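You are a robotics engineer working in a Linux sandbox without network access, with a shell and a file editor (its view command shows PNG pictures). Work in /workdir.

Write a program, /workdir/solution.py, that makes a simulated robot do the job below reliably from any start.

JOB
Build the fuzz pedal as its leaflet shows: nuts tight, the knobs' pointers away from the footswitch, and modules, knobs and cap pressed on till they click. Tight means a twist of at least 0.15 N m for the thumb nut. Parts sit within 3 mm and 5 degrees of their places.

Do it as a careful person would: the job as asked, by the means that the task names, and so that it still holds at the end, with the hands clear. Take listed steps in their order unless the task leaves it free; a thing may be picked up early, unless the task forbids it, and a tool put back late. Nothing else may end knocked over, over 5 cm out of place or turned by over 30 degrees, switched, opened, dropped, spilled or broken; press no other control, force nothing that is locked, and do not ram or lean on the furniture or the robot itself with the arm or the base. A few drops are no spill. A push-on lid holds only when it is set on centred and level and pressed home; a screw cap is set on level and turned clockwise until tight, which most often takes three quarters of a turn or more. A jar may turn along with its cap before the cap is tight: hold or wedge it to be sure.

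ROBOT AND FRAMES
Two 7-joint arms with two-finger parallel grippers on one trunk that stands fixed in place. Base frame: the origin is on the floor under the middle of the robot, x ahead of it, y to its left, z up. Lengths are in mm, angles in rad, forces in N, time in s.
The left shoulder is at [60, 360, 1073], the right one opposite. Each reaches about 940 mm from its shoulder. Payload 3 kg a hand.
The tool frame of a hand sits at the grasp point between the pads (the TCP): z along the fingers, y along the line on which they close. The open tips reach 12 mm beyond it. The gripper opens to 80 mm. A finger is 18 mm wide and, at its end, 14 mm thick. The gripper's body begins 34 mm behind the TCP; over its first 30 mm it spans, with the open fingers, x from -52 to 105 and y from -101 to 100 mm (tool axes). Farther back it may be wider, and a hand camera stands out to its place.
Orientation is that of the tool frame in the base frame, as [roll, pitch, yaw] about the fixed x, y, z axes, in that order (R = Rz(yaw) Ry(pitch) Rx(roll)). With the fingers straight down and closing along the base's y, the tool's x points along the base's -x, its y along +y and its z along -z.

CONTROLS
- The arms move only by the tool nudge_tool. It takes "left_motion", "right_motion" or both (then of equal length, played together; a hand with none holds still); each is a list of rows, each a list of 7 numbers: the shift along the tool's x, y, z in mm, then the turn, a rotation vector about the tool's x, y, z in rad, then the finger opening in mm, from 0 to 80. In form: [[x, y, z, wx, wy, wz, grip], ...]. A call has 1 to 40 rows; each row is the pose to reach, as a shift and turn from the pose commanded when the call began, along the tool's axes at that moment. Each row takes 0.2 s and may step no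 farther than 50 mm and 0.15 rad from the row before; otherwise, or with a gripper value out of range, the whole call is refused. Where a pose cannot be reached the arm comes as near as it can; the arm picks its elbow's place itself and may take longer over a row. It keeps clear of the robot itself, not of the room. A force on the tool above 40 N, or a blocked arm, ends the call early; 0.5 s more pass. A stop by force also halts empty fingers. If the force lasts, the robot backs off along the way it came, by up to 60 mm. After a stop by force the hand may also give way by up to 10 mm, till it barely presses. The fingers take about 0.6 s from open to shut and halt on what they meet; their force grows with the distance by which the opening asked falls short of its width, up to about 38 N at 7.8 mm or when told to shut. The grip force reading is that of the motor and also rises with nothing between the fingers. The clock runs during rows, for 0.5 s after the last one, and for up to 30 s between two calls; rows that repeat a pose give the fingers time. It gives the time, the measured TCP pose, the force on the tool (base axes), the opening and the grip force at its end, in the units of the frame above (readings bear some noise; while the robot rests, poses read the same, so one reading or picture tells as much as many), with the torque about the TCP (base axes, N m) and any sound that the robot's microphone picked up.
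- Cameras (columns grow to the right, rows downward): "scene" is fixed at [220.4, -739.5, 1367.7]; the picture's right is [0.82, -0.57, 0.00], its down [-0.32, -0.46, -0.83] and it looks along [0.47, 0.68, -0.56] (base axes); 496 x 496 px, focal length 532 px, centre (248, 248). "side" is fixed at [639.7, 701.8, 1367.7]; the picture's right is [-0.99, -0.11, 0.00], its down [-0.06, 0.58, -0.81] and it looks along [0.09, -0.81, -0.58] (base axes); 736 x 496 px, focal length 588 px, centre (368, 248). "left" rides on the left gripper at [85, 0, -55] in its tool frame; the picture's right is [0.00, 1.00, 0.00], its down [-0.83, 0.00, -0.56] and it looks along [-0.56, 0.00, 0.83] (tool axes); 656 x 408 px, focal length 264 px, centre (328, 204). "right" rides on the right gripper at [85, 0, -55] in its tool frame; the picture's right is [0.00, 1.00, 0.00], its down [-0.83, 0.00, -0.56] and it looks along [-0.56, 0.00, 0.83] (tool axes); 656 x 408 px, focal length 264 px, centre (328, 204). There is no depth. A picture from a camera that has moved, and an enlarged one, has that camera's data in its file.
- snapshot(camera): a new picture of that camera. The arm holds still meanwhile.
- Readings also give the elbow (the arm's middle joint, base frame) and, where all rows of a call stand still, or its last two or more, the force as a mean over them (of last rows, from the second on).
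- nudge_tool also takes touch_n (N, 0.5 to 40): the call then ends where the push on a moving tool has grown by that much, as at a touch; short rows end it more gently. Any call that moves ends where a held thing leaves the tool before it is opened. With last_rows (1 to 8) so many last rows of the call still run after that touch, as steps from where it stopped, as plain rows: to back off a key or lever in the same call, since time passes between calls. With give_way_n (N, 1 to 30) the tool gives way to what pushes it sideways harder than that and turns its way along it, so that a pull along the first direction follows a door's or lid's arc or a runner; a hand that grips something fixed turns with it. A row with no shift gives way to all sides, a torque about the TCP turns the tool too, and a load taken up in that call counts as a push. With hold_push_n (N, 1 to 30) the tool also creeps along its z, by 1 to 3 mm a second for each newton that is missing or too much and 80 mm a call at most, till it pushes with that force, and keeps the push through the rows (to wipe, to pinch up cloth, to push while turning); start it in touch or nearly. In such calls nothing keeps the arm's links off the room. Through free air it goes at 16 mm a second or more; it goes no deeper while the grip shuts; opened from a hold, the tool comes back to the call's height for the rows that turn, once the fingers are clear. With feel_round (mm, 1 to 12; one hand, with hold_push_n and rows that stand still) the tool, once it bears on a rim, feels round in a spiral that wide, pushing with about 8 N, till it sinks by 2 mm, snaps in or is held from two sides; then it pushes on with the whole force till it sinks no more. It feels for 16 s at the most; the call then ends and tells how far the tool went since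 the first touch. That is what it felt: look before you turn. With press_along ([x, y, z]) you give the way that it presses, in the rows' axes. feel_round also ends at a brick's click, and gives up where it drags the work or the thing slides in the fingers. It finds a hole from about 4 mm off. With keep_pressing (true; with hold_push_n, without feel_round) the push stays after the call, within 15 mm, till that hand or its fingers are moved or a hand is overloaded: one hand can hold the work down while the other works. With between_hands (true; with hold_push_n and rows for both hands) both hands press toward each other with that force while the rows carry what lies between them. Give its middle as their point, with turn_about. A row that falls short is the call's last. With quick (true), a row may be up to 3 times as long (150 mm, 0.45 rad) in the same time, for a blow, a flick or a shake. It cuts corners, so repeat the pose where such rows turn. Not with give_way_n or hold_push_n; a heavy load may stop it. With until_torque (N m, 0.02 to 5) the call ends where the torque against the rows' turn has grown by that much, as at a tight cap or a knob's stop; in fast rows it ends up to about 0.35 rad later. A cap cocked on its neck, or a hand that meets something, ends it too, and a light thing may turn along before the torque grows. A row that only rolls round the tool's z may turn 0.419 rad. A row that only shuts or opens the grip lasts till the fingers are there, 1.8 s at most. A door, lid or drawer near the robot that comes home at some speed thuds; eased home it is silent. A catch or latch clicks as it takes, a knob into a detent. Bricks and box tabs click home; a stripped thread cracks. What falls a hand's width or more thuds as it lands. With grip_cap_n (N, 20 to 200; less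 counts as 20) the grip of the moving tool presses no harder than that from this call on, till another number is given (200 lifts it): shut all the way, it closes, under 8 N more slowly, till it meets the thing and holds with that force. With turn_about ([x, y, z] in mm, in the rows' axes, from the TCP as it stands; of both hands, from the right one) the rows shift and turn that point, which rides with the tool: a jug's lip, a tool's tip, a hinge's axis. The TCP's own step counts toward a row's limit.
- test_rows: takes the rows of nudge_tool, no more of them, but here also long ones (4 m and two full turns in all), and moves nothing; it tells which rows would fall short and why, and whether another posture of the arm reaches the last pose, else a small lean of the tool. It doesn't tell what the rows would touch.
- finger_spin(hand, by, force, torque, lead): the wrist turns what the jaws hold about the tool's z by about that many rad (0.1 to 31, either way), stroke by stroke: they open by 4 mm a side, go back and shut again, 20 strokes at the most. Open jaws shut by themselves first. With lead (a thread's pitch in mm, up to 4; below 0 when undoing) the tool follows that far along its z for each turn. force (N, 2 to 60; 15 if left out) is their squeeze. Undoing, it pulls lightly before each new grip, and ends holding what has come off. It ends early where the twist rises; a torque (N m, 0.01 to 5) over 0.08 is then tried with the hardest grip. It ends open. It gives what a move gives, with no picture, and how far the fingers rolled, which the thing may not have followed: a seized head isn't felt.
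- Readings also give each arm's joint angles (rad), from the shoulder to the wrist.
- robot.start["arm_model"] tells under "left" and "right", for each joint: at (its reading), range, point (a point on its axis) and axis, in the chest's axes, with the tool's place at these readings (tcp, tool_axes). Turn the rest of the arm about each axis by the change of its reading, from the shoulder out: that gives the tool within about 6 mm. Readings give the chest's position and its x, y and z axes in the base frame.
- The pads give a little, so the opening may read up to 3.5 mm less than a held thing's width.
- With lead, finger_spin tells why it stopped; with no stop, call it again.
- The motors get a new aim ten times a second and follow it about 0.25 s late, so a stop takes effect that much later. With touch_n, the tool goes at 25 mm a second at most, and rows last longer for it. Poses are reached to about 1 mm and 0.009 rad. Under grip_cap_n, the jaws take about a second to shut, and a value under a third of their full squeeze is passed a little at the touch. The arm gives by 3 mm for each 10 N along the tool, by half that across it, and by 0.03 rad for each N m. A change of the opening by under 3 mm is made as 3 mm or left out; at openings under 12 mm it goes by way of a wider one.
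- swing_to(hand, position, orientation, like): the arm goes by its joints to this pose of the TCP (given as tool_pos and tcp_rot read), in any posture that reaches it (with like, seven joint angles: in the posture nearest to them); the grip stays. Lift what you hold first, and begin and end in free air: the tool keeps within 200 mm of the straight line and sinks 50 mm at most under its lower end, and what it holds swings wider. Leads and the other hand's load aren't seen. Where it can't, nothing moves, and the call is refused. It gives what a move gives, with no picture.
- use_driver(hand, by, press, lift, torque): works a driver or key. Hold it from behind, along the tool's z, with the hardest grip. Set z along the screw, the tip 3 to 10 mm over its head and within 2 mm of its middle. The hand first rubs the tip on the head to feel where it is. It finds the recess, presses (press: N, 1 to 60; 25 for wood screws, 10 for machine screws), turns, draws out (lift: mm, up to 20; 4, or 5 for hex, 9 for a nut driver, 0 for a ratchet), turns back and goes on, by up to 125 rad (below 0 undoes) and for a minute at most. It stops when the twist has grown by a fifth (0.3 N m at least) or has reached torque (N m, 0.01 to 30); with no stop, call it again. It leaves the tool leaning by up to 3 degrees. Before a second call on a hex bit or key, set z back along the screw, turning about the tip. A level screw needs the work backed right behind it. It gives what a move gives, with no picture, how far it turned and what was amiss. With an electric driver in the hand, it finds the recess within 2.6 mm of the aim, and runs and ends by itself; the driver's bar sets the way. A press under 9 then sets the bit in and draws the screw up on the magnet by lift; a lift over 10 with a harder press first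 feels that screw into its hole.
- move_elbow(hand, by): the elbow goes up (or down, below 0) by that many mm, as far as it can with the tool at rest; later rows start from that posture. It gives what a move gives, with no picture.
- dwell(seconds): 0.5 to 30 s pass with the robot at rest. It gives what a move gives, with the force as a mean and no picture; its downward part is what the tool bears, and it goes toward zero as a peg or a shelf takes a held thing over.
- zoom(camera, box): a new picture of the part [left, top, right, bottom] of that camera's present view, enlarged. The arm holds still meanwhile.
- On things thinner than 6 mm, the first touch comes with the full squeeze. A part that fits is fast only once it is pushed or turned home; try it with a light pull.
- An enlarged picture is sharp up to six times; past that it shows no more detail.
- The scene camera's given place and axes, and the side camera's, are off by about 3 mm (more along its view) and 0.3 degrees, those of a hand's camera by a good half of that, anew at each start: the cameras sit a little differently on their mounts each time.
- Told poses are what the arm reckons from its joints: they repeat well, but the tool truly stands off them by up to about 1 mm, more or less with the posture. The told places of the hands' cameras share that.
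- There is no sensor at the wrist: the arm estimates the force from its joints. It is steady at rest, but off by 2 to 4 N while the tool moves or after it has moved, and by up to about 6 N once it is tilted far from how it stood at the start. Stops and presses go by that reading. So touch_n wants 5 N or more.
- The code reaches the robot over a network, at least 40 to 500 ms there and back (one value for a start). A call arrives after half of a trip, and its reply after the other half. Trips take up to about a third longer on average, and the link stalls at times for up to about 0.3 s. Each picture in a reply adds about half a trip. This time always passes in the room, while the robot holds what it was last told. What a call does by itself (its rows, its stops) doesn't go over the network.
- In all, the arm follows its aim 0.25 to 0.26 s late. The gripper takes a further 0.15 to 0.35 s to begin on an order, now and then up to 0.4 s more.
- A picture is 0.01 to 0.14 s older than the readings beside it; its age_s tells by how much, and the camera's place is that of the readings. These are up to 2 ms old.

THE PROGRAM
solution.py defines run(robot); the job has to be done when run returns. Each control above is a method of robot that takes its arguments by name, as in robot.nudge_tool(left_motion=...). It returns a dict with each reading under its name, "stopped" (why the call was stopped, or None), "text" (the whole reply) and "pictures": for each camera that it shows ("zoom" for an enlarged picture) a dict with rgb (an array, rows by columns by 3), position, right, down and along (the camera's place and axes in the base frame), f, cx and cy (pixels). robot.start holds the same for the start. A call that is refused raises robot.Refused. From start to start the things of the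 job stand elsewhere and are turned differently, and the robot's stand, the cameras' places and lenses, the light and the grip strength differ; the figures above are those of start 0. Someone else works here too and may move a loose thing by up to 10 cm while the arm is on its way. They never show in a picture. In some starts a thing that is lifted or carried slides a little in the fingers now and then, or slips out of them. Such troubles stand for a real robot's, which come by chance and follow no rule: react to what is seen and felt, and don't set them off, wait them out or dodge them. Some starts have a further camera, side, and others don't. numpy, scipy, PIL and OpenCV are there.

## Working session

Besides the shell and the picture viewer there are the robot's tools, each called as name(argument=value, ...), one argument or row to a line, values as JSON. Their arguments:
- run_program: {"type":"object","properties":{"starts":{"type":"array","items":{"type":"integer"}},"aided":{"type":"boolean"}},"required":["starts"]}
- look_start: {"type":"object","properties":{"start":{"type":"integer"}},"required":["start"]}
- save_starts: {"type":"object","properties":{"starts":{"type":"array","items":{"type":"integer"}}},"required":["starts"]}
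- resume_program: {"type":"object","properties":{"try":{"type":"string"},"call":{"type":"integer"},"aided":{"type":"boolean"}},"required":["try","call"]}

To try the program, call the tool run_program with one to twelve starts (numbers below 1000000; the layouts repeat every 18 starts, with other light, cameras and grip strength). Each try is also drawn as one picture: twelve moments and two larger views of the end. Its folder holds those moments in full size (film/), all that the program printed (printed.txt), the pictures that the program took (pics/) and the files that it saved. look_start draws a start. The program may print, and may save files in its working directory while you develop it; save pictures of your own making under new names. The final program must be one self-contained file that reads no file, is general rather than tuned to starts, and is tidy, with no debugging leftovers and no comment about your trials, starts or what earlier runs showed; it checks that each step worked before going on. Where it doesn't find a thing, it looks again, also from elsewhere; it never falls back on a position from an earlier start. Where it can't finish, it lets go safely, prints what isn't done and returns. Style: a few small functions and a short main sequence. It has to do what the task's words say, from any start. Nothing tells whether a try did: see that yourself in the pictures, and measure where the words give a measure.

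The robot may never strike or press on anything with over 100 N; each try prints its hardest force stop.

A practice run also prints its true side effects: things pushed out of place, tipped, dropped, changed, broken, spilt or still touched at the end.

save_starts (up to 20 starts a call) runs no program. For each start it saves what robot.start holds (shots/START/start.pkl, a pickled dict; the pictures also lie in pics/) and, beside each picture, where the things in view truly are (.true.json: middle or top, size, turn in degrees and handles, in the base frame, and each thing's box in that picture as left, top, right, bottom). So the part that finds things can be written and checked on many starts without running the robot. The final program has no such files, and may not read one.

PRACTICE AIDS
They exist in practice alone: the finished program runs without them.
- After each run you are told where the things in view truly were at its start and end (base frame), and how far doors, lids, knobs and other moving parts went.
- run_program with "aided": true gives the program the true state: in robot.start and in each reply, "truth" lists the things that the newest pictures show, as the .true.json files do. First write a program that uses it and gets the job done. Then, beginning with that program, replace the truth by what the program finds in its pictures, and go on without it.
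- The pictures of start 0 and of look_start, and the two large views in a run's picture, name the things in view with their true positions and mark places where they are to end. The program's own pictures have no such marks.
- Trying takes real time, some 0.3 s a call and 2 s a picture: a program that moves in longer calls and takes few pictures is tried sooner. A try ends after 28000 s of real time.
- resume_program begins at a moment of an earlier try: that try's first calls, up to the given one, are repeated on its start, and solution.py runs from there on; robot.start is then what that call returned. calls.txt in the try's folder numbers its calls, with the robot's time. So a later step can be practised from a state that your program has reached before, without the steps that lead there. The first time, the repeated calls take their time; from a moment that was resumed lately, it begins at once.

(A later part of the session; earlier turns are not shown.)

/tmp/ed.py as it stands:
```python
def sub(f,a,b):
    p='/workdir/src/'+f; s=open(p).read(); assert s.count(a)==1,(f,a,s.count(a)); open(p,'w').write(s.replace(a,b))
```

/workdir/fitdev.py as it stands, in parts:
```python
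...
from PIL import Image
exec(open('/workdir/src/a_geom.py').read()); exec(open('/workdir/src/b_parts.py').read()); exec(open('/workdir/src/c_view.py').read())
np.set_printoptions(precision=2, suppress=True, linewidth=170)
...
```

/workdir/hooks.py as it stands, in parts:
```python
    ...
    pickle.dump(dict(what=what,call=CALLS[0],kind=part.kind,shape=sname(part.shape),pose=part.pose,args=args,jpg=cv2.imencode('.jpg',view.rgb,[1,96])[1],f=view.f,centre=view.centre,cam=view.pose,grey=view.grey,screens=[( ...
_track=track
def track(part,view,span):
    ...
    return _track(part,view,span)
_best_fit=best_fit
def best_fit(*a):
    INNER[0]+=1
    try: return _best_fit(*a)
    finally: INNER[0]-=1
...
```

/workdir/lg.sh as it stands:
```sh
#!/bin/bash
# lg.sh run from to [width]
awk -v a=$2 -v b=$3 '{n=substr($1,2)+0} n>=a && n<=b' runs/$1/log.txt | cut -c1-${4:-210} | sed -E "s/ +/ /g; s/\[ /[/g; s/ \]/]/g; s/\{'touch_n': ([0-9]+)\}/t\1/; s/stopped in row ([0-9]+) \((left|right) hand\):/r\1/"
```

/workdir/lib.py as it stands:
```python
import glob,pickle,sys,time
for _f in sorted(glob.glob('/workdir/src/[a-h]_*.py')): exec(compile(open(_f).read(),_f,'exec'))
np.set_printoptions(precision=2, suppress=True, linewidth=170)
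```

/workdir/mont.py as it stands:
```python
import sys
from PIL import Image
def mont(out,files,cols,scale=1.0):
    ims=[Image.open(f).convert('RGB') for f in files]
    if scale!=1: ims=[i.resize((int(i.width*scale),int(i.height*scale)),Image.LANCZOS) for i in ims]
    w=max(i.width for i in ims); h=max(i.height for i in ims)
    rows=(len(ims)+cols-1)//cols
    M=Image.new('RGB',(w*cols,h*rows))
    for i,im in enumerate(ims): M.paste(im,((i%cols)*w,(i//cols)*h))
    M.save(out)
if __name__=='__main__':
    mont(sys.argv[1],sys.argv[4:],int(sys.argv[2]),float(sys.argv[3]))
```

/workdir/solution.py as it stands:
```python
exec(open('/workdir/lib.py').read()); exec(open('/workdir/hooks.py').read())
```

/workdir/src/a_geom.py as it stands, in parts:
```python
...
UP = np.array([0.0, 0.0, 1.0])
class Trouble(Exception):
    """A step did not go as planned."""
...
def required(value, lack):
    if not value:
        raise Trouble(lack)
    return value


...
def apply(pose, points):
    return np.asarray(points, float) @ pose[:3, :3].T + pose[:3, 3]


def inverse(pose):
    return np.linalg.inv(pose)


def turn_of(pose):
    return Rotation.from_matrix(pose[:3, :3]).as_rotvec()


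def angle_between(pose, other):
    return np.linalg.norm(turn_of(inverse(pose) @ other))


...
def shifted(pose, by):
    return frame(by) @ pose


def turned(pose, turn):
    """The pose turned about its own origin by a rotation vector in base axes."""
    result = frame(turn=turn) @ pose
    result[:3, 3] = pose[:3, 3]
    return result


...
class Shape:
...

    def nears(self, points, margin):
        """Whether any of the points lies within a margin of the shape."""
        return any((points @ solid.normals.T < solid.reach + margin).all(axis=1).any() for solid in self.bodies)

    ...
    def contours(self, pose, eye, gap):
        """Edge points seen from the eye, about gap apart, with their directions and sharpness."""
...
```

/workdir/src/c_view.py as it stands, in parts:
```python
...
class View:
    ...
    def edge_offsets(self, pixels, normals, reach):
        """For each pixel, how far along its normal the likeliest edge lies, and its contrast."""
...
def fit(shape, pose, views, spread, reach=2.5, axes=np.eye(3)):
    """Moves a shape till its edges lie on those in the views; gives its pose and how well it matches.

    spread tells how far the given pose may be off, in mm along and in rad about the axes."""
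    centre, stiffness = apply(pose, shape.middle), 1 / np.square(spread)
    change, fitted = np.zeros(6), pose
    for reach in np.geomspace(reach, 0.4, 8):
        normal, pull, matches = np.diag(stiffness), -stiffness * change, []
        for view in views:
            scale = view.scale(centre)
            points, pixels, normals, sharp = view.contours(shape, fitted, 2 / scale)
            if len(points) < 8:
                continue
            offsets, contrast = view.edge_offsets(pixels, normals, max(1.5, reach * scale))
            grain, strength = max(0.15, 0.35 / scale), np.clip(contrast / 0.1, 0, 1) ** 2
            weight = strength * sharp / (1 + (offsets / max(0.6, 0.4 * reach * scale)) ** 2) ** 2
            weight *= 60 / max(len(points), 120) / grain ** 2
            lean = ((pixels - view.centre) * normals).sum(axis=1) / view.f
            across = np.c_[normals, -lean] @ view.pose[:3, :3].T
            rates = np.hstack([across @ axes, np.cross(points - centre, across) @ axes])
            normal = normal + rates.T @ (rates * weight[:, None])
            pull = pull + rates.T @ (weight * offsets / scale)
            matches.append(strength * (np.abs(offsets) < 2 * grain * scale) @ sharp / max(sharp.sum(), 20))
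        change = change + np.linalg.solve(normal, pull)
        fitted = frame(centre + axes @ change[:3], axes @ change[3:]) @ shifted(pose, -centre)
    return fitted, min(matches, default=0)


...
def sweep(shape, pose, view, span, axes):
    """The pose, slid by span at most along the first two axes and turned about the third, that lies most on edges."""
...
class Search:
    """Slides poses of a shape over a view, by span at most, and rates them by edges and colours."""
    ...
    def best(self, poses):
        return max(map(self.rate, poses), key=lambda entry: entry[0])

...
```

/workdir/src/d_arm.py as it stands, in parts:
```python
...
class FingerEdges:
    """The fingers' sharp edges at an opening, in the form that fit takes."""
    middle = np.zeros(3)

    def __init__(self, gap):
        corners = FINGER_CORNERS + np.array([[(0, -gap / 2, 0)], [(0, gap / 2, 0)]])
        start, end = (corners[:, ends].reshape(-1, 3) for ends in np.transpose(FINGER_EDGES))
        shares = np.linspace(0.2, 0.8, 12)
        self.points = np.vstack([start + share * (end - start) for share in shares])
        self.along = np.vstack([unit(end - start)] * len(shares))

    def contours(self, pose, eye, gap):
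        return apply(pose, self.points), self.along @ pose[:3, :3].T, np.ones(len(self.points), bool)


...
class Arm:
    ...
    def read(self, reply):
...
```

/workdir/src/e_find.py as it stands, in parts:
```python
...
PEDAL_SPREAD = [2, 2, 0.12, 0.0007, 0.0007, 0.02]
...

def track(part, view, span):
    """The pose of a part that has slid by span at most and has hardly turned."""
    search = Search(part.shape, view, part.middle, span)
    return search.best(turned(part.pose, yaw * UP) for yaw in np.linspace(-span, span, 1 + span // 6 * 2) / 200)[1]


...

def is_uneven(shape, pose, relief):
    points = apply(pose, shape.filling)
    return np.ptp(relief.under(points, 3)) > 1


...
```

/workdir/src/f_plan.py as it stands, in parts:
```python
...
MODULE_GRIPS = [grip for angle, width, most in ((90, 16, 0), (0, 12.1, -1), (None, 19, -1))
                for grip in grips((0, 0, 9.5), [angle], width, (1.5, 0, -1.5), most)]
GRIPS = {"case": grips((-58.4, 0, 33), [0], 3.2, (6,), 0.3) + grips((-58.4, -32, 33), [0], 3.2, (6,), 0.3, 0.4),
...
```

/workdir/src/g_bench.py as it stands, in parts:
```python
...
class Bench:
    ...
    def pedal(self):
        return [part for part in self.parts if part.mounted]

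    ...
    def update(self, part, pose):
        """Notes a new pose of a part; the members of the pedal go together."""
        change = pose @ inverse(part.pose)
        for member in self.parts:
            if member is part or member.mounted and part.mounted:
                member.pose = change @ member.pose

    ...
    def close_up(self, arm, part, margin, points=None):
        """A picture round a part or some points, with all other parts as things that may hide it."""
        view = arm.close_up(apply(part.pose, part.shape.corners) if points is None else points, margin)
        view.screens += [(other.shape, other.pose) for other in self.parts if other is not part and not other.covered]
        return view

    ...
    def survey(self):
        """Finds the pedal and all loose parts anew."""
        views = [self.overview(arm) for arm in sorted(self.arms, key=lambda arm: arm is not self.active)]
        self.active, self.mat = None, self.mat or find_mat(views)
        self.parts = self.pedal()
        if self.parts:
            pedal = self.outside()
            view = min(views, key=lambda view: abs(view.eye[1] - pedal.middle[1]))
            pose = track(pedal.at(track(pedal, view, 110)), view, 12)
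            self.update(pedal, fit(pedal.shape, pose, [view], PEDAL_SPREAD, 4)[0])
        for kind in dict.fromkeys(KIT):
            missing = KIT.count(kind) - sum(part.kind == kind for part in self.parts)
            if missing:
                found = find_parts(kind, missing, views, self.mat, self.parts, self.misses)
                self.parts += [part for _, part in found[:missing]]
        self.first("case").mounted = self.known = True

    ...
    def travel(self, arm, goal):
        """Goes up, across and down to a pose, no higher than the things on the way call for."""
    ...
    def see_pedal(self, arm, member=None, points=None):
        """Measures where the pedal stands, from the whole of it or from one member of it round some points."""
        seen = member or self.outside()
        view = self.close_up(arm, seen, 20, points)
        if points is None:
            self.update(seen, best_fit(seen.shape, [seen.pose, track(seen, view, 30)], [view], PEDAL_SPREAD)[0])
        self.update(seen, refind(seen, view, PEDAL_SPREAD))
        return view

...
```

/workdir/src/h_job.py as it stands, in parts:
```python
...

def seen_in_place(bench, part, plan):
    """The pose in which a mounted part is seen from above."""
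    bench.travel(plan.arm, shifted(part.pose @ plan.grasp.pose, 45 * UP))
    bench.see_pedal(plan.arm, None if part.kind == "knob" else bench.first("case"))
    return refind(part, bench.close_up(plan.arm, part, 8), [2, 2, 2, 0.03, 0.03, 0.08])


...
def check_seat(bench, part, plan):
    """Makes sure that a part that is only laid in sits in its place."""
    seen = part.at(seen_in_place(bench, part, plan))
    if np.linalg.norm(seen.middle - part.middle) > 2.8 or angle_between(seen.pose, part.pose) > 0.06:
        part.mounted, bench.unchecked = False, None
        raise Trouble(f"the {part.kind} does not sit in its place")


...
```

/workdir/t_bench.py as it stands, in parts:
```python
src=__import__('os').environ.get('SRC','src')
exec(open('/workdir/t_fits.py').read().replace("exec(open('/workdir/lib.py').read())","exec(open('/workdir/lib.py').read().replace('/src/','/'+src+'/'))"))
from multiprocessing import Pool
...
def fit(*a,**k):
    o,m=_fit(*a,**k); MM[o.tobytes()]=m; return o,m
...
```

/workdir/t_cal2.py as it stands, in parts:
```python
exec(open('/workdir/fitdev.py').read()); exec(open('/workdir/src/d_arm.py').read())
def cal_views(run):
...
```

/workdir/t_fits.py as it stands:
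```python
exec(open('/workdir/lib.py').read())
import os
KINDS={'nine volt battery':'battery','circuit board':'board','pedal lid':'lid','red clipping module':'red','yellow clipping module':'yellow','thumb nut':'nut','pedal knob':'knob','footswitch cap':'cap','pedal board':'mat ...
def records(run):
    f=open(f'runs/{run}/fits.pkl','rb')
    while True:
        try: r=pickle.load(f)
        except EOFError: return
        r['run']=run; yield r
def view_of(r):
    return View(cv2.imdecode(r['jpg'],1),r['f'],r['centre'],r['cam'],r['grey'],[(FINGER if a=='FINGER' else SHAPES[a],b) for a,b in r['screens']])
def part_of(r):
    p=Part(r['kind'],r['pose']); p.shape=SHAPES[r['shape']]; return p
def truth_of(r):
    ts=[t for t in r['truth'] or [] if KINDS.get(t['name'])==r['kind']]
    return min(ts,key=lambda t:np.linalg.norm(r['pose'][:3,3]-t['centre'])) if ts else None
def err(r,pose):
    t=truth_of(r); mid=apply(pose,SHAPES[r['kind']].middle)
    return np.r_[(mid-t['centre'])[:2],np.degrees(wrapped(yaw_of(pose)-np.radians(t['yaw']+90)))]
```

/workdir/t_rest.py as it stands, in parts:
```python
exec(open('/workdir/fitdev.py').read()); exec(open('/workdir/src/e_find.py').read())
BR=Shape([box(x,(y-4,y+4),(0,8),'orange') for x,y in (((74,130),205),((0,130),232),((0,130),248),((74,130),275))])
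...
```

```bash
cd /workdir; python mont.py /tmp/m.png 3 0.8 runs/038_start44/o/0250_case.jpg runs/038_start44/o/0260_case.jpg runs/038_start48/o/0139_case.jpg runs/038_start53/o/0326_case.jpg runs/038_start38/o/0314_case.jpg runs/038_start36/o/0098_case.jpg; ./lg.sh 038_start53 318 345
```

```text
[318 570s] fit lid m 0.78 [836.39 -145.5 753.81] yaw 90.5 lean 5.1 d [0.04 0.09 -0.03] [-0.1 0. 0.] | T [0.4 -0.5 0.5] yaw 90 tilt 5
[319 572s] r 5 [835.06 -141.3 785.06] e [-0.57 0.53 0.55] [3. -1. 4.] F [-0.6 0.9 1.3] g 16.0 16.5 t8 q 
[320 574s] r 7 [835.16 -141. 772.16] e [-0.47 0.83 -0.35] [3. -0. -4.] F [0.1 1. 0.] g 16.0 16.5 t8 q 
[321 575s] r 2 [834.96 -141. 771.86] e [-0.2 0. -0.3] [0. 0. -0.] F [-0.3 0.2 0.7] g 0.0 9.8 q 
[321 575s] TOOK right w 10 cost 0.68 tilt 0.17 final
[322 575s] refind lid m 0.85/7 [836.25 -144.79 753.38] yaw 90.5 lean 4.9 d [0.21 0.71 -0.03] [0.2 -0. -0.] | T [-0.7 -0.9 0.1] yaw 90 tilt 5
[323 577s] r 6 [834.83 -140.95 831.25] e [0.2 0.1 0.4] [0. -0. 0.] F [-1.3 -0.1 -1.6] g 0.0 9.8 q 
[324 580s] r 15 [687.83 4.65 837.25] e [0.1 -0.28 0.84] [-2. 4. -0.] F [0.3 -0.1 -0.7] g 0.0 9.8 q [0.7 0.9 -0.2 -0. 1. -1.]
[325 580s] refind lid m 0.82/7 [685.57 2.85 818.93] yaw 0.5 lean 0.3 d [0.11 -0.02 -0.09] [0. 0. -0.1] | T [-0.4 -1.1 -0.3] yaw 0 tilt 0
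[326 580s] refind case m 0.88/7 [681.15 1.38 748.09] yaw 0.7 lean 0.0 d [0.91 0.01 0.] [0. -0. 0.] | T [-4.8 -0.6 0.] yaw 1 tilt 0
[327 583s] r 3 [682.67 3.05 836.41] e [-0.59 -0.03 -0.09] [2. 1. 1.] F [-0.1 -0.7 -1.4] g 0.0 9.8 q 
[328 585s] r 4 [683.27 2.85 831.91] e [0.01 -0.23 0.41] [2. 1. 1.] F [-1.2 0.1 -1.] g 0.0 9.8 t8 q 
[329 585s] refind lid m 0.70/7 [681.29 0.78 814.03] yaw 0.8 lean 0.2 d [0.02 0.04 -0.05] [-0. 0. -0.] | T [0.3 -1.2 -0.2] yaw 1 tilt 0
[330 585s] refind case m 0.89/7 [683.95 1.19 748.09] yaw 0.7 lean 0.0 d [2.8 -0.19 -0.] [-0. -0. -0.] | T [-2. -0.8 0.] yaw 1 tilt 0
[331 588s] r 7 [686.3 3.09 824.7] e [0.26 0.24 0.14] [2. 2. 2.] F [-0.3 -0.3 -0.2] g 0.0 9.8 t8 q 
[332 596s] r 34 [686.9 3.19 805.4] e [0.86 0.34 2.84] [2. 1. 0.] F [-0.4 -0.6 2.2] g 0.0 9.8 t6 r34 TOUCH q 
[332 596s] INSERTED lid [0.84 0.37 -0.16] yaw 0.0 lean 0.1
[333 597s] r 2 [687. 3.19 805.3] e [0.1 0. -0.1] [0. 0. 2.] F [-0.2 0. 2.1] g 13.8 13.8 q 
[334 599s] r 8 [686.9 2.99 850.3] e [-0.1 -0.2 0.] [-0. 0. 0.] F [-0.2 1. -0.2] g 13.8 13.8 q 
[335 600s] r 3 [686.5 2.19 851.1] e [0.52 0.2 0.07] [2. 2. 1.] F [-0.1 1.2 0.6] g 13.8 13.8 q 
[336 600s] refind case m 0.63/7 [685.25 1.3 747.98] yaw 0.8 lean 0.1 d [0.59 -0. -0.07] [-0. 0. 0.1] | T [-0.7 -0.7 -0.1] yaw 1 tilt 0
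[337 600s] refind lid m 0.70/7 [684.8 1.34 787.38] yaw 0.9 lean 0.2 d [-0.44 -0.01 0.4] [0.1 0.2 0.] | T [-0.2 -1.7 0.1] yaw 1 tilt 0
[337 600s] CHECKPOINT mountnut real 971s
[337 600s] TAKE nut [659.58 -196.34 752.52]
[338 605s] r 7 [659.79 -196.05 829.57] e [0.14 0.36 -0.14] [-1. -3. 2.] F [0.8 0.5 1.4] g 30.2 29.8 q 
[339 605s] locate nut r 2.20 m 0.83 [659.73 -196.09 746.55] yaw 0.9 lean 0.0 d [0.15 0.24 0.53] [-0. 0. 0.] | T [-0.3 -1.1 -1.] yaw 166 tilt 0
[340 606s] r 3 [660.23 -196.43 809.43] e [0.48 -0.34 -0.12] [-3. 4. 3.] F [0.4 0.1 0.8] g 30.2 29.8 q 
[341 608s] r 6 [659.83 -196.43 784.73] e [0.08 -0.34 0.18] [-3. 5. 3.] F [-1.1 1.3 1.2] g 30.2 29.8 t10 q 
[342 608s] fit nut m 0.83 [659.73 -196.62 747.56] yaw 1.2 lean 0.3 d [0.01 -0.5 1.02] [-0.2 0. 0.3] | T [-0.3 -1.6 0.1] yaw 166 tilt 0
[343 610s] r 4 [660.05 -195.98 777.76] e [0.29 0.57 0.2] [1. 3. -2.] F [-0.8 -0.1 1.6] g 30.2 29.8 t8 q 
[344 612s] r 7 [659.55 -197.08 765.46] e [-0.21 -0.53 -0.1] [1. 3. -2.] F [0.2 -0.2 1.5] g 30.2 29.8 t8 q 
[345 613s] r 2 [659.55 -197.28 765.56] e [0. -0.2 0.1] [-2. -6. -1.] F [0.6 0.1 1.5] g 0.0 22.5 q 
[345 613s] TOOK right w 24.2 cost 0.01 tilt 0.00 final
```

View /tmp/m.png

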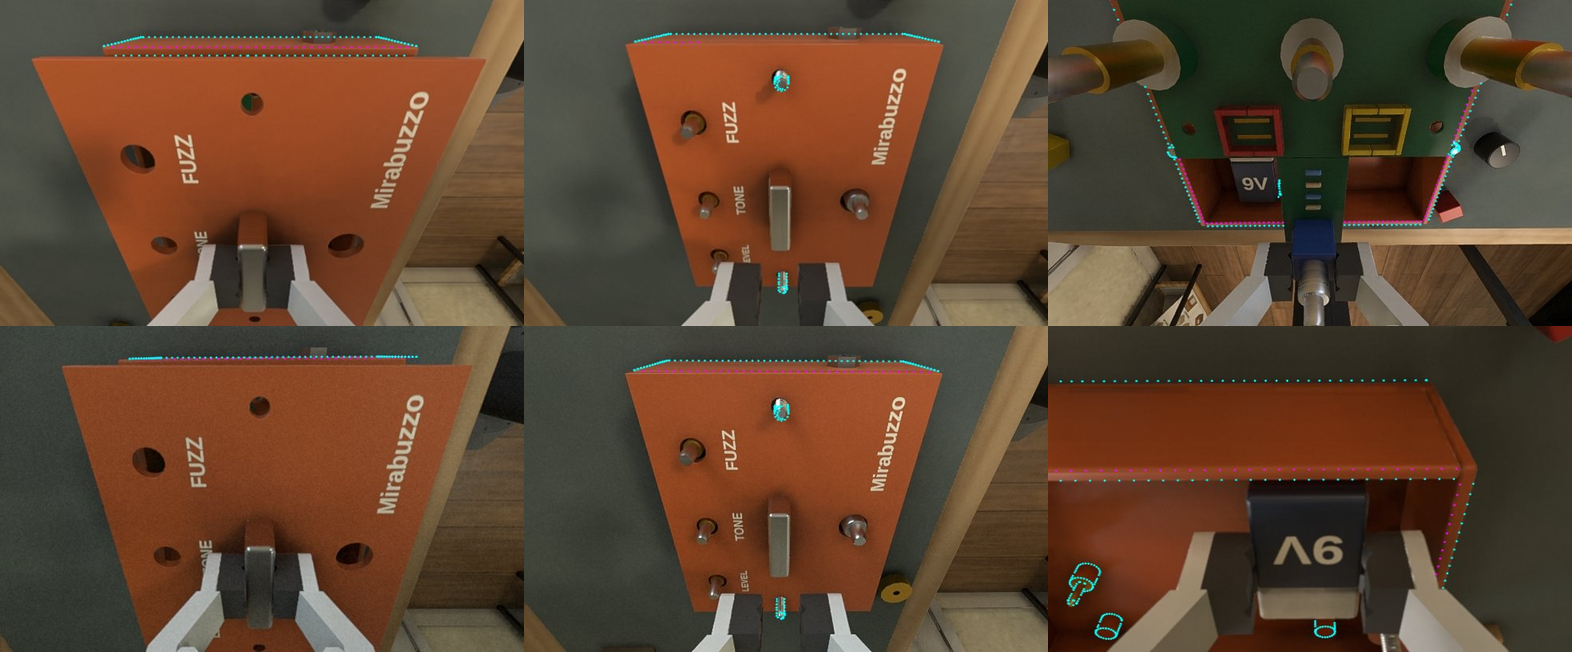

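```bash
cd /workdir; cat > /tmp/e3.py <<'EOF'
exec(open('/tmp/ed.py').read())
s=open('/workdir/src/e_find.py').read()
a=s.index('def track('); b=s.index('def is_uneven')
s=s[:a]+'''def track(part, view):
    """The pose of a large part that may have been moved by a hand's width."""
    _, pose = Search(part.shape, view, part.middle, 110).best(turned(part.pose, yaw * UP) for yaw in np.arange(-0.6, 0.61, 0.03))
    for span in (12, 4):
        pose = sweep(part.shape, pose, view, span, np.eye(3))
    return fit(part.shape, pose, [view], PEDAL_SPREAD)[0]


def refind(part, view, spread, axes=np.eye(3)):
    """The exact pose of a part that may have slid along the first two axes or turned about the third."""
    shape = part.shape
    options = [fit(shape, part.pose, [view], spread, 1.5, axes)]
    for start in (part.pose, sweep(shape, part.pose, view, min(24, 0.6 * shape.radius), axes)):
        options.append(fit(shape, sweep(shape, start, view, 4, axes), [view], spread, 1.0, axes))
    pose, match = max(options, key=lambda option: option[1] - 0.03 * np.sqrt(shape.moved(part.pose, option[0])))
    required(match > 0.33, f"the {part.kind} is not seen where it should be")
    return pose


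'''+s[b:]
open('/workdir/src/e_find.py','w').write(s)
sub('a_geom.py','''    def nears(self''','''    def moved(self, pose, other):
        """How far the shape's corners lie apart in two poses, at most."""
        return np.linalg.norm(apply(pose, self.corners) - apply(other, self.corners), axis=1).max()

    def nears(self''')
sub('g_bench.py','''            pose = track(pedal.at(track(pedal, view, 110)), view, 12)
            self.update(pedal, fit(pedal.shape, pose, [view], PEDAL_SPREAD, 4)[0])
''','''            self.update(pedal, track(pedal, view))
''')
sub('g_bench.py','''        view = self.close_up(arm, seen, 20, points)
        if points is None:
            self.update(seen, best_fit(seen.shape, [seen.pose, track(seen, view, 30)], [view], PEDAL_SPREAD)[0])
''','''        view = self.close_up(arm, seen, 20, points)
''')
sub('h_job.py','''def seen_in_place(bench, part, plan):
    """The pose in which a mounted part is seen from above."""
    bench.travel(plan.arm, shifted(part.pose @ plan.grasp.pose, 45 * UP))''','''def seen_in_place(bench, part, plan, height=45):
    """The pose in which a mounted part is seen from above."""
    bench.travel(plan.arm, shifted(part.pose @ plan.grasp.pose, height * UP))''')
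sub('h_job.py','''    seen = part.at(seen_in_place(bench, part, plan))
    if np.linalg.norm(seen.middle - part.middle) > 2.8 or angle_between(seen.pose, part.pose) > 0.06:
        part.mounted, bench.unchecked = False, None
        raise Trouble(f"the {part.kind} does not sit in its place")
''','''    for height in (45, 80):
        with suppress(Trouble):
            seen = part.at(seen_in_place(bench, part, plan, height))
            if np.linalg.norm(seen.middle - part.middle) < 2.8 and angle_between(seen.pose, part.pose) < 0.06:
                return
    part.mounted, bench.unchecked = False, None
    raise Trouble(f"the {part.kind} does not sit in its place")
''')
sub('f_plan.py','width, (1.5, 0, -1.5), most)]','width, (1.5, 0, -1.5, -3), most)]')
s=open('/workdir/hooks.py').read()
a=s.index('_track=track'); b=s.index('_best_fit=best_fit')
open('/workdir/hooks.py','w').write(s[:a]+s[b:])
EOF
python /tmp/e3.py; WHY=1 python t_plan.py 15; time V=1 python t_bench.py new all 4
```

```text
L15 [690.  24.] >lid(r 0.09 d129) >nut(r 0.01 d110) >nut(r 0.00 d85) | case l >red(l 0.42 d18) >yellow(l 0.15 d108 SHIFT) >yellow(l 0.42 d9) >knob(r 0.15 d13) knob:0.8 4s
('battery', False) 3 m [0.95 0.95 0.95] dt 0.5 dev>1: 0.17 dev med 0.05 yaw sd 0.25
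('battery', True) 12 m [0.7  0.7  0.94] dt 0.75 dev>1: 0.17 dev med 0.46 yaw sd 0.33
('board', False) 14 m [0.3  0.66 0.79] dt 4.3 dev>1: 0.04 dev med 0.08 yaw sd 0.22
('board', True) 9 m [0.62 0.63 0.68] dt 4.27 dev>1: 0.06 dev med 0.23 yaw sd 0.33
('cap', True) 4 m [0.7  0.74 0.86] dt 0.66 dev>1: 0.0 dev med 0.51 yaw sd 129.52
('case', False) 52 m [0.3  0.38 0.64] dt 2.55 dev>1: 0.05 dev med 0.07 yaw sd 0.4
('knob', False) 7 m [0.88 0.89 0.91] dt 0.79 dev>1: 0.0 dev med 0.18 yaw sd 0.39
('knob', True) 10 m [0.83 0.89 0.93] dt 0.56 dev>1: 0.15 dev med 0.49 yaw sd 0.98
('lid', False) 2 m [0.67 0.67 0.68] dt 1.51 dev>1: 0.0 dev med 0.14 yaw sd 0.02
('lid', True) 8 m [0.65 0.7  0.73] dt 1.61 dev>1: 0.0 dev med 0.24 yaw sd 0.22
('nut', True) 17 m [0.77 0.78 0.82] dt 0.7 dev>1: 0.41 dev med 0.71 yaw sd 91.62
('red', True) 16 m [0.89 0.91 0.98] dt 0.34 dev>1: 0.34 dev med 0.52 yaw sd 59.43
('shut case', False) 31 m [0.34 0.41 0.47] dt 1.62 dev>1: 0.11 dev med 0.24 yaw sd 0.42
('yellow', True) 13 m [0.93 0.96 0.99] dt 0.36 dev>1: 0.23 dev med 0.56 yaw sd 83.71
038_start36 299 shut case False m 0.40 [ 1.16 -0.   -0.5 ] [0.29 0.32]
038_start36 328 nut True m 0.82 [  0.92  -0.51 -74.76] [1.69 1.14]
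038_start36 423 knob True m 0.89 [ 0.63 -0.08  1.31] [1.23 0.49]
038_start37 57 battery True m 0.93 [-1.78  0.11 -0.05] [1.07 1.42]
038_start37 87 case False m 0.49 [ 0.4  -1.57 -1.19] [0.03 0.03]
038_start37 97 case False m 0.31 [-1.64 -0.49 -0.64] [1.11 1.74]
038_start37 98 board False m 0.30 [-1.02 -0.18 -0.21] [1.13 0.35]
038_start37 115 case False m 0.36 [-1.04 -0.54 -0.2 ] [0.31 0.15]
038_start37 132 case False m 0.37 [-1.09 -0.76 -0.21] [0.36 0.31]
038_start37 149 case False m 0.35 [-1.21 -0.63 -0.28] [0.7  0.61]
038_start37 166 case False m 0.30 [ 0.95 -0.37  1.76] [5.01 5.12]
038_start37 183 case False m 0.35 [-1.29 -0.81 -0.16] [0.07 0.5 ]
038_start38 81 battery True m 0.70 [-1.53  0.25 -0.22] [6.13 0.8 ]
038_start38 179 red True m 0.89 [ 0.4  -0.14 -7.83] [0.4  1.18]
038_start38 275 yellow True m 1.00 [ 0.4   0.06 -4.59] [1.71 0.34]
038_start38 324 nut True m 0.78 [ -1.06  -0.89 168.43] [1.53 0.98]
038_start38 393 knob True m 0.83 [-1.28  0.59  0.01] [0.9  1.39]
038_start38 401 shut case False m 0.67 [-0.84  0.18 -0.17] [1.14 0.81]
038_start38 449 shut case False m 0.38 [-1.98 -0.73  0.63] [0.16 0.19]
038_start44 101 battery False m 0.96 [-1.77  0.16 -0.06] [0.03 2.66]
038_start44 118 board True m 0.69 [ 0.42  0.37 -0.01] [0.23 1.06]
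038_start44 135 red True m 1.00 [ 0.83 -0.7  25.32] [0.58 1.15]
038_start44 273 nut True m 0.80 [  0.06  -0.23 -74.93] [1.98 0.35]
038_start44 329 nut True m 0.80 [  0.42   0.09 -44.7 ] [1.14 1.43]
038_start47 116 red True m 0.97 [   1.68    0.02 -107.33] [2.01 1.09]
038_start47 246 nut True m 0.78 [  0.5   -0.23 -14.71] [1.83 0.76]
038_start48 388 nut True m 0.84 [ -0.25  -1.58 -44.13] [2.02 0.62]
038_start49 190 yellow True m 1.00 [ 0.09 -1.19 13.35] [1.5 1. ]
038_start49 238 nut True m 0.80 [ 0.81  1.07 75.37] [2.4  1.17]
038_start49 246 shut case False m 0.57 [ 1.55 -0.07  0.86] [0.45 5.34]
038_start49 310 knob True m 0.89 [1.13 0.6  1.53] [0.68 1.44]
038_start50 203 yellow True m 0.96 [-0.2  -0.   -4.88] [1.43 0.92]
038_start50 251 nut True m 0.80 [ -0.04   1.44 111.19] [1.57 1.37]
038_start50 443 shut case False m 0.46 [0.69 0.69 0.43] [1.41 0.15]
038_start50 466 shut case False m 0.43 [ 0.22 -0.32  0.49] [1.05 1.14]
038_start52 61 battery True m 0.95 [-1.61  0.42 -0.8 ] [0.28 1.17]
038_start52 115 red True m 0.91 [  1.16   0.55 -81.58] [5.81 4.63]
038_start52 162 red True m 0.97 [-0.19  0.4  -0.12] [0.99 1.32]
038_start52 176 red True m 0.91 [-1.64  0.6  -0.43] [9.06 2.84]
038_start52 220 red True m 0.94 [ 0.42 -0.19 33.66] [3.57 4.41]
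038_start52 338 nut True m 0.83 [  1.6    0.24 103.26] [2.44 1.6 ]
038_start52 377 shut case False m 0.34 [-0.32  1.02  0.54] [0.87 0.87]
038_start52 451 shut case False m 0.46 [0.8  0.09 0.18] [1.09 1.12]
038_start53 254 yellow True m 0.99 [ 0.28  0.74 -0.16] [0.71 1.17]
038_start53 304 yellow True m 0.98 [ 0.73 -0.11 -2.66] [0.07 1.29]
038_start53 326 case False m 0.82 [-1.65 -0.65 -0.21] [0.36 3.03]
real	8m35.009s
user	13m51.923s
sys	0m30.324s
```

```bash
cd /workdir; grep -n "def track" -A22 src/e_find.py; python mont.py /tmp/m.png 3 0.8 runs/038_start36/o/0299_shut*.jpg runs/038_start38/o/0449_shut*.jpg runs/038_start52/o/0377_shut*.jpg runs/038_start50/o/0443_shut*.jpg runs/038_start49/o/0246_shut*.jpg runs/038_start38/o/0401_shut*.jpg 2>&1 | tail -1; ls runs/038_start36/o | grep shut | head -3
```

```text
64:def track(part, view):
65-    """The pose of a large part that may have been moved by a hand's width."""
66-    _, pose = Search(part.shape, view, part.middle, 110).best(turned(part.pose, yaw * UP) for yaw in np.arange(-0.6, 0.61, 0.03))
67-    for span in (12, 4):
68-        pose = sweep(part.shape, pose, view, span, np.eye(3))
69-    return fit(part.shape, pose, [view], PEDAL_SPREAD)[0]
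70-
71-
72-def refind(part, view, spread, axes=np.eye(3)):
73-    """The exact pose of a part that may have slid along the first two axes or turned about the third."""
74-    shape = part.shape
75-    options = [fit(shape, part.pose, [view], spread, 1.5, axes)]
76-    for start in (part.pose, sweep(shape, part.pose, view, min(24, 0.6 * shape.radius), axes)):
77-        options.append(fit(shape, sweep(shape, start, view, 4, axes), [view], spread, 1.0, axes))
78-    pose, match = max(options, key=lambda option: option[1] - 0.03 * np.sqrt(shape.moved(part.pose, option[0])))
79-    required(match > 0.33, f"the {part.kind} is not seen where it should be")
80-    return pose
81-
82-
83-def is_uneven(shape, pose, relief):
84-    points = apply(pose, shape.filling)
85-    return np.ptp(relief.under(points, 3)) > 1
86-
0299_shut case.jpg
0303_shut case.jpg
0332_shut case.jpg
```

View /tmp/m.png

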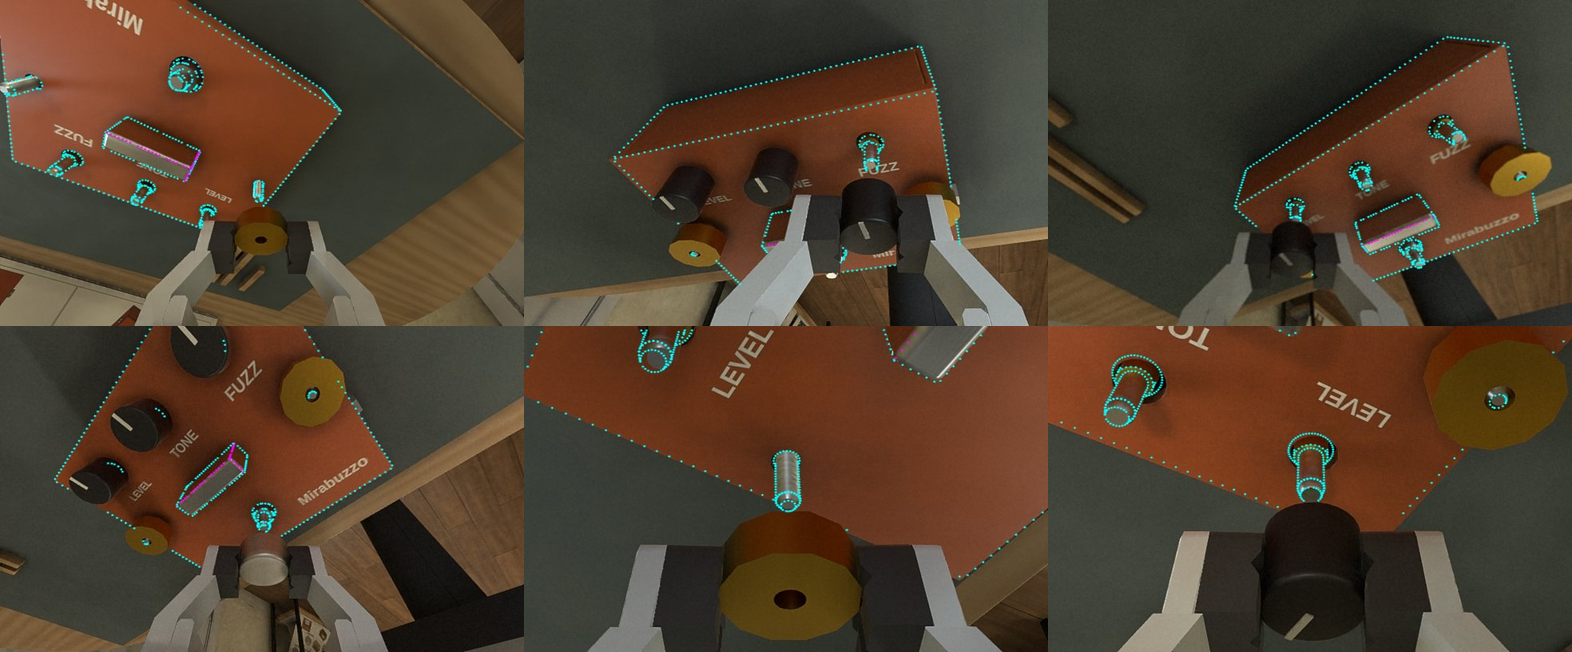

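```bash
cd /workdir; cat > /tmp/t2.py <<'EOF'
exec(open('/workdir/t_fits.py').read())
from multiprocessing import Pool
def required(v,l): return v
def ms(shape,pose,view):
    scale=view.scale(apply(pose,shape.middle)); pts,px,n,sharp=view.contours(shape,pose,2/scale)
    if len(pts)<8: return [0]*6
    out=[]
    for tol,c0 in ((.3,.1),(.5,.1),(.8,.1),(.3,.2),(.5,.2),(.8,.2)):
        off,con=view.edge_offsets(px,n,max(1.5,max(.4,tol)*scale)); st=np.clip(con/c0,0,1)**2
        out.append(st*(np.abs(off)<max(tol*scale,tol/.3*.7))@sharp/max(sharp.sum(),20))
    return out
def one(r):
    cv2.setNumThreads(1); v=view_of(r); p=part_of(r); a=refind(p,v,*r['args'])
    ang=r['call']; b=refind(p.at(shifted(a,(45*np.cos(ang),45*np.sin(ang),0))),v,*r['args'])
    return r['shape'],ms(p.shape,a,v),ms(p.shape,b,v)
rs=[r for d in sorted(glob.glob('runs/038*')) if '37' not in d for r in records(d[5:]) if r['what']=='refind' and r['shape'] in('case','shut case')][::4]
out=Pool(2).map(one,rs)
for s in('case','shut case'):
    t=np.array([o[1] for o in out if o[0]==s]); f=np.array([o[2] for o in out if o[0]==s])
    print(s,len(t),'true 0/10/50'); print(np.percentile(t,[0,10,50],axis=0)); print('false 50/90/100'); print(np.percentile(f,[50,90,100],axis=0))
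EOF
time python /tmp/t2.py
```

```text
case 39 true 0/10/50
[[0.47 0.64 0.78 0.4  0.54 0.65]
 [0.56 0.73 0.83 0.48 0.64 0.73]
 [0.65 0.8  0.89 0.59 0.72 0.79]]
false 50/90/100
[[0.12 0.17 0.22 0.06 0.09 0.12]
 [0.34 0.39 0.42 0.23 0.29 0.33]
 [0.5  0.67 0.9  0.48 0.66 0.9 ]]
shut case 28 true 0/10/50
[[0.35 0.53 0.68 0.29 0.43 0.59]
 [0.4  0.58 0.75 0.36 0.53 0.66]
 [0.5  0.68 0.81 0.44 0.59 0.71]]
false 50/90/100
[[0.12 0.19 0.26 0.09 0.13 0.16]
 [0.31 0.4  0.48 0.24 0.31 0.39]
 [0.44 0.52 0.58 0.35 0.42 0.47]]
real	2m31.143s
user	4m1.359s
sys	0m10.626s
```

```bash
cd /workdir; cat > /tmp/e4.py <<'EOF'
exec(open('/tmp/ed.py').read())
sub('c_view.py','''            matches.append(strength * (np.abs(offsets) < 2 * grain * scale) @ sharp / max(sharp.sum(), 20))''',
'''            near = np.abs(offsets) < (2 + shape.radius / 70) * grain * scale
            matches.append(strength * near @ sharp / max(sharp.sum(), 20))''')
sub('d_arm.py','    middle = np.zeros(3)\n','    middle, radius = np.zeros(3), 0\n')
sub('e_find.py','required(match > 0.33,','required(match > 0.4,')
EOF
python /tmp/e4.py; cat > /tmp/t3.py <<'EOF'
exec(open('/workdir/t_fits.py').read())
from multiprocessing import Pool
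def one(r):
    cv2.setNumThreads(1); v=view_of(r); p=part_of(r); a=refind(p,v,*r['args']); b,m=fit(p.shape,p.pose,[v],r['args'][0],1.5,r['args'][1]); _,m2=fit(p.shape,a,[v],r['args'][0],0.5,r['args'][1])
    ax=r['args'][1]; return r['run'],r['call'],r['shape'],round(m,2),round(m2,2),(apply(a,p.shape.middle)-apply(b,p.shape.middle))@ax,np.degrees(turn_of(a@inverse(b))@ax),'prior>fit',(apply(b,p.shape.middle)-p.middle)@ax
rs=[r for d in sorted(glob.glob('runs/038*')) for r in records(d[5:]) if r['what']=='refind' and len(r['args'])>1 and r['shape'] not in('board','lid')]
out=Pool(2).map(one,rs); print(len(out))
for o in out:
    if np.abs(o[5]).max()>.3: print(*o)
EOF
time python /tmp/t3.py
```

```text
295
038_start36 93 battery 0.93 0.94 [-0.43  0.42  0.01] [ 0.11  0.04 -0.61] prior>fit [ 0.26  0.02 -0.06]
038_start36 159 red 0.97 1.0 [ 0.58 -0.4   0.01] [ 0.04  0.02 -2.95] prior>fit [ 0.18 -0.01  0.1 ]
038_start36 195 yellow 0.52 0.99 [-0.52 -1.68 -0.  ] [ 0.05 -0.3   1.09] prior>fit [0.44 0.   0.09]
038_start36 317 nut 0.22 0.8 [ 0.25 -1.6  -0.31] [-0.12 -0.26  0.26] prior>fit [-0.96 -0.01  0.32]
038_start36 350 nut 0.79 0.8 [ 0.54 -0.39  0.  ] [ 0.02 -0.05  0.28] prior>fit [-0.53 -0.02  0.01]
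038_start38 124 red 0.95 1.0 [-0.56  0.39 -0.01] [-0.04  0.05  2.63] prior>fit [-0.11  0.01  0.38]
038_start38 138 red 0.56 0.97 [-0.03 -1.23  0.02] [ 0.02 -0.04  1.53] prior>fit [-0.3  -0.01 -0.06]
038_start38 179 red 0.86 0.89 [ 0.57 -0.38 -0.03] [-0.05  0.29  1.3 ] prior>fit [-0.18 -0.01 -0.09]
038_start38 236 yellow 0.96 0.98 [ 0.66 -0.42 -0.  ] [-0.01  0.11 -4.42] prior>fit [-0.21 -0.02  0.12]
038_start38 243 yellow 0.68 0.97 [ 1.12 -1.22 -0.04] [-0.09  0.39 -0.24] prior>fit [-0.71 -0.01 -0.02]
038_start38 275 yellow 0.97 0.99 [-0.35  0.34  0.01] [-0.02 -0.   -1.  ] prior>fit [-0.24 -0.    0.15]
038_start38 278 yellow 0.96 0.99 [ 0.6  -0.41  0.09] [-0.    0.03 -2.64] prior>fit [ 0.01  0.01 -0.03]
038_start38 282 yellow 0.94 0.98 [ 0.58 -0.41  0.02] [ 0.03 -0.01 -3.11] prior>fit [-0.29  0.01  0.12]
038_start38 348 nut 0.24 0.85 [-0.11 -2.38  0.03] [ 0.05 -0.11  0.12] prior>fit [ 0.09  0.   -0.08]
038_start38 382 nut 0.3 0.8 [-0.18 -1.27  0.27] [ 0.35  1.12 -0.19] prior>fit [-0.69 -0.01 -0.32]
038_start38 396 knob 0.94 0.95 [ 0.46 -0.33 -0.01] [-0.19  0.09  0.63] prior>fit [ 0.07 -0.05  0.  ]
038_start44 177 yellow 0.95 0.99 [-0.36  0.35 -0.01] [ 0.04 -0.08 -2.2 ] prior>fit [-0.24  0.02 -0.04]
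038_start44 180 yellow 0.94 0.99 [-1.74  1.17 -0.04] [-0.05  0.08  3.9 ] prior>fit [0.11 0.01 0.02]
038_start44 184 yellow 0.88 0.9 [-1.68  1.16 -0.16] [-0.13  0.7   3.56] prior>fit [-0.27  0.01  0.06]
038_start44 191 yellow 0.53 0.95 [-1.28 -1.63 -0.05] [-0.05 -0.01  2.94] prior>fit [ 0.04  0.01 -0.01]
038_start44 227 yellow 0.98 1.0 [-0.58  0.38 -0.08] [-0.03 -0.1  -3.24] prior>fit [ 0.13 -0.    0.11]
038_start44 294 nut 0.77 0.83 [ 2.1  -1.57  0.05] [0.04 0.03 1.17] prior>fit [-1.93 -0.04 -0.07]
038_start45 172 red 0.9 0.96 [ 0.68 -0.81 -0.18] [-0.39  1.12  1.69] prior>fit [-0.59 -0.03  0.17]
038_start45 213 red 0.95 1.0 [-0.56  0.37  0.13] [-0.   -0.07 -3.2 ] prior>fit [0.2  0.   0.02]
038_start45 217 red 0.95 0.97 [ 0.65 -0.41  0.02] [ 0.01 -0.   -4.13] prior>fit [-0.24 -0.01  0.13]
038_start45 257 yellow 0.95 0.97 [ 0.63 -0.41 -0.11] [-0.03 -0.   -3.32] prior>fit [-0.25 -0.01  0.12]
038_start45 264 yellow 0.71 0.96 [ 1.19 -1.21  0.1 ] [ 0.14 -0.52 -0.86] prior>fit [-1.2  -0.01 -0.11]
038_start45 381 nut 0.78 0.8 [ 1.61 -1.17  0.03] [-0.09  0.98  0.97] prior>fit [-0.81 -0.03 -0.06]
038_start45 394 nut 0.79 0.81 [ 1.06 -0.76  0.05] [-0.03 -0.14  0.52] prior>fit [ 0.23 -0.03  0.1 ]
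038_start47 112 red 0.98 1.0 [-0.62  0.4  -0.03] [-0.    0.18  5.21] prior>fit [0.16 0.01 0.27]
038_start47 170 yellow 0.97 0.98 [ 0.6  -0.4   0.06] [-0.05  0.03 -3.08] prior>fit [-0.18 -0.02 -0.01]
038_start48 75 battery 0.94 0.96 [-0.33  0.29  0.  ] [-0.04  0.   -0.17] prior>fit [-0.36  0.07  0.19]
038_start48 78 battery 0.94 0.97 [-0.29  0.31  0.01] [-0.06 -0.01  0.05] prior>fit [-0.01  0.04  0.04]
038_start48 164 red 0.96 0.99 [ 0.57 -0.39  0.05] [-0.05  0.05 -2.35] prior>fit [ 0.28 -0.03 -0.08]
038_start48 168 red 0.94 0.98 [-0.77  0.78  0.05] [-0.03  0.11 -2.48] prior>fit [-0.45  0.02 -0.02]
038_start48 176 red 0.5 0.99 [-0.65 -0.89  0.04] [ 0.04 -0.08 -1.4 ] prior>fit [ 0.03  0.01 -0.03]
038_start48 253 yellow 0.51 0.98 [-0.65 -2.06 -0.06] [ 0.01 -0.02  1.45] prior>fit [1.01 0.01 0.06]
038_start48 332 nut 0.77 0.79 [ 1.05 -0.76 -0.06] [0.07 0.15 0.76] prior>fit [-1.76 -0.03  0.45]
038_start48 335 nut 0.81 0.82 [ 0.56 -0.39 -0.02] [ 0.01 -0.7   0.33] prior>fit [-0.02 -0.01  0.06]
038_start49 77 battery 0.49 0.97 [-0.66  2.85  0.38] [-0.12 -1.25  2.08] prior>fit [ 0.41  0.03 -0.24]
038_start49 123 red 0.97 1.0 [-0.6   0.38 -0.03] [-0.02 -0.05  2.85] prior>fit [-0.16  0.   -0.26]
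038_start49 262 nut 0.2 0.86 [-0.45 -3.58 -0.02] [-0.17 -0.22  0.67] prior>fit [-0.33 -0.   -0.05]
038_start49 299 nut 0.19 0.82 [-1.06 -2.09 -0.1 ] [-0.21  0.59 -0.34] prior>fit [ 0.12 -0.    0.14]
038_start49 362 knob 0.86 0.86 [ 0.36 -0.28  0.01] [-0.01 -0.01  0.05] prior>fit [ 0.36 -0.05  0.08]
038_start49 432 cap 0.89 0.91 [-0.5   0.38  0.  ] [-0.07  0.02 -0.74] prior>fit [ 0.04  0.01 -0.04]
038_start49 436 cap 0.64 0.67 [-0.49  0.38  0.04] [-0.13  0.02 -0.6 ] prior>fit [ 0.03  0.01 -0.03]
038_start50 123 red 0.66 0.98 [ 1.46 -1.62  0.15] [-0.03  0.12  3.61] prior>fit [-1.43 -0.01  0.05]
038_start50 174 red 0.95 0.99 [ 0.39 -0.4   0.08] [-0.08  0.14  1.82] prior>fit [-0.58 -0.03 -0.1 ]
038_start50 196 yellow 0.96 0.99 [ 0.59 -0.4   0.11] [ 0.58  0.41 -2.87] prior>fit [-0.39 -0.   -0.2 ]
038_start50 199 yellow 0.97 0.99 [ 0.63 -0.41 -0.08] [-0.02 -0.07 -3.11] prior>fit [ 0.19 -0.01  0.04]
038_start50 244 nut 0.8 0.82 [ 0.66 -0.49 -0.02] [-0.06  0.13  0.34] prior>fit [-0.57 -0.02 -0.42]
038_start50 247 nut 0.8 0.84 [ 0.52 -0.38 -0.02] [0.   0.04 0.3 ] prior>fit [ 0.02 -0.02 -0.05]
038_start50 266 nut 0.23 0.81 [ 0.36 -2.03  0.05] [0.12 0.05 0.67] prior>fit [-0.46 -0.01 -0.07]
038_start50 300 nut 0.28 0.83 [-0.27 -1.64  0.06] [ 0.08 -0.05  0.88] prior>fit [-0.18 -0.   -0.1 ]
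038_start50 389 knob 0.89 0.9 [ 0.4  -0.33  0.05] [ 0.27 -0.48  1.48] prior>fit [ 0.02 -0.07 -0.11]
038_start50 393 knob 0.87 0.91 [ 0.43 -0.36  0.02] [ 0.38 -0.56  1.56] prior>fit [ 0.08 -0.06  0.  ]
038_start50 439 cap 0.91 0.95 [-0.51  0.39  0.01] [ 0.04  0.01 -0.78] prior>fit [ 0.18 -0.    0.19]
038_start50 442 cap 0.82 0.84 [-0.57  0.4   0.03] [-0.02 -0.   -0.51] prior>fit [ 0.1  -0.01  0.03]
038_start52 58 battery 0.89 0.94 [-0.75  0.75  0.05] [ 0.06  0.24 -1.05] prior>fit [ 0.94  0.02 -0.02]
038_start52 61 battery 0.76 0.97 [ 1.22 -1.18  0.2 ] [0.13 0.26 1.7 ] prior>fit [ 0.14 -0.03 -0.13]
038_start52 108 red 0.68 0.98 [ 0.67 -0.81 -0.01] [0.01 0.08 2.19] prior>fit [-1.07 -0.02  0.41]
038_start52 176 red 0.72 0.94 [2.45 5.71 0.02] [  0.15   0.21 -11.46] prior>fit [-0.75 -0.01 -0.  ]
038_start52 213 red 0.98 0.99 [ 0.47 -0.39  0.01] [0.02 0.03 0.62] prior>fit [-0.48 -0.04  0.18]
038_start52 253 yellow 0.95 0.99 [-0.63  0.41 -0.03] [-0.04  0.2   2.63] prior>fit [-0.42 -0.03  0.35]
038_start52 303 nut 0.74 0.8 [ 1.62 -1.18 -0.11] [ 0.01 -0.85  1.06] prior>fit [-0.35 -0.03 -0.23]
038_start52 327 nut 0.27 0.84 [-1.89 -2.2   0.08] [ 0.39  0.36 -0.53] prior>fit [ 0.19  0.   -0.05]
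038_start52 362 nut 0.3 0.87 [-0.19 -2.8  -0.04] [ 0.1  -0.07 -0.62] prior>fit [-0.18  0.   -0.06]
038_start52 373 knob 0.5 0.74 [ 2.09 -1.99  0.09] [ 0.03  0.66 -1.7 ] prior>fit [-0.41 -0.02 -0.23]
038_start52 473 cap 0.81 0.84 [-0.47  0.39  0.01] [ 0.01 -0.01 -0.77] prior>fit [ 0.41  0.01 -0.04]
038_start52 476 cap 0.85 0.92 [-0.44  0.39 -0.02] [-0.1   0.08 -1.27] prior>fit [ 0.04 -0.    0.  ]
038_start52 480 cap 0.64 0.71 [-0.9   0.78  0.06] [-0.09  0.12 -1.43] prior>fit [ 0.06  0.01 -0.01]
038_start53 187 red 0.53 0.99 [ 0.67 -2.52  0.  ] [ 0.08 -0.01  0.12] prior>fit [ 0.27 -0.   -0.01]
038_start53 218 red 0.94 1.0 [-1.02  0.79 -0.01] [-0.02  0.07  3.07] prior>fit [-0.36 -0.02  0.41]
038_start53 243 yellow 0.96 0.99 [ 1.22 -0.79 -0.04] [ 0.03 -0.2  -3.75] prior>fit [-0.01 -0.04  0.07]
038_start53 247 yellow 0.95 1.0 [ 2.02 -1.21  0.13] [ 0.01 -0.15 -4.89] prior>fit [-0.36 -0.01 -0.1 ]
038_start53 254 yellow 0.95 0.99 [ 1.56 -1.13  0.08] [-0.06  0.26 -3.97] prior>fit [-0.   -0.04  0.07]
038_start53 266 yellow 0.69 1.0 [ 2.71 -2.41  0.02] [ 0.    0.24 -2.84] prior>fit [-0.76 -0.01 -0.01]
038_start53 304 yellow 0.94 0.98 [ 0.65 -0.41  0.01] [ 0.01 -0.02 -3.93] prior>fit [-0.26  0.   -0.09]
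038_start53 368 nut 0.61 0.82 [ 0.89 -0.89 -0.13] [-0.3   0.33  3.26] prior>fit [-1.22 -0.01  0.1 ]
real	1m26.696s
user	2m15.936s
sys	0m4.158s
```

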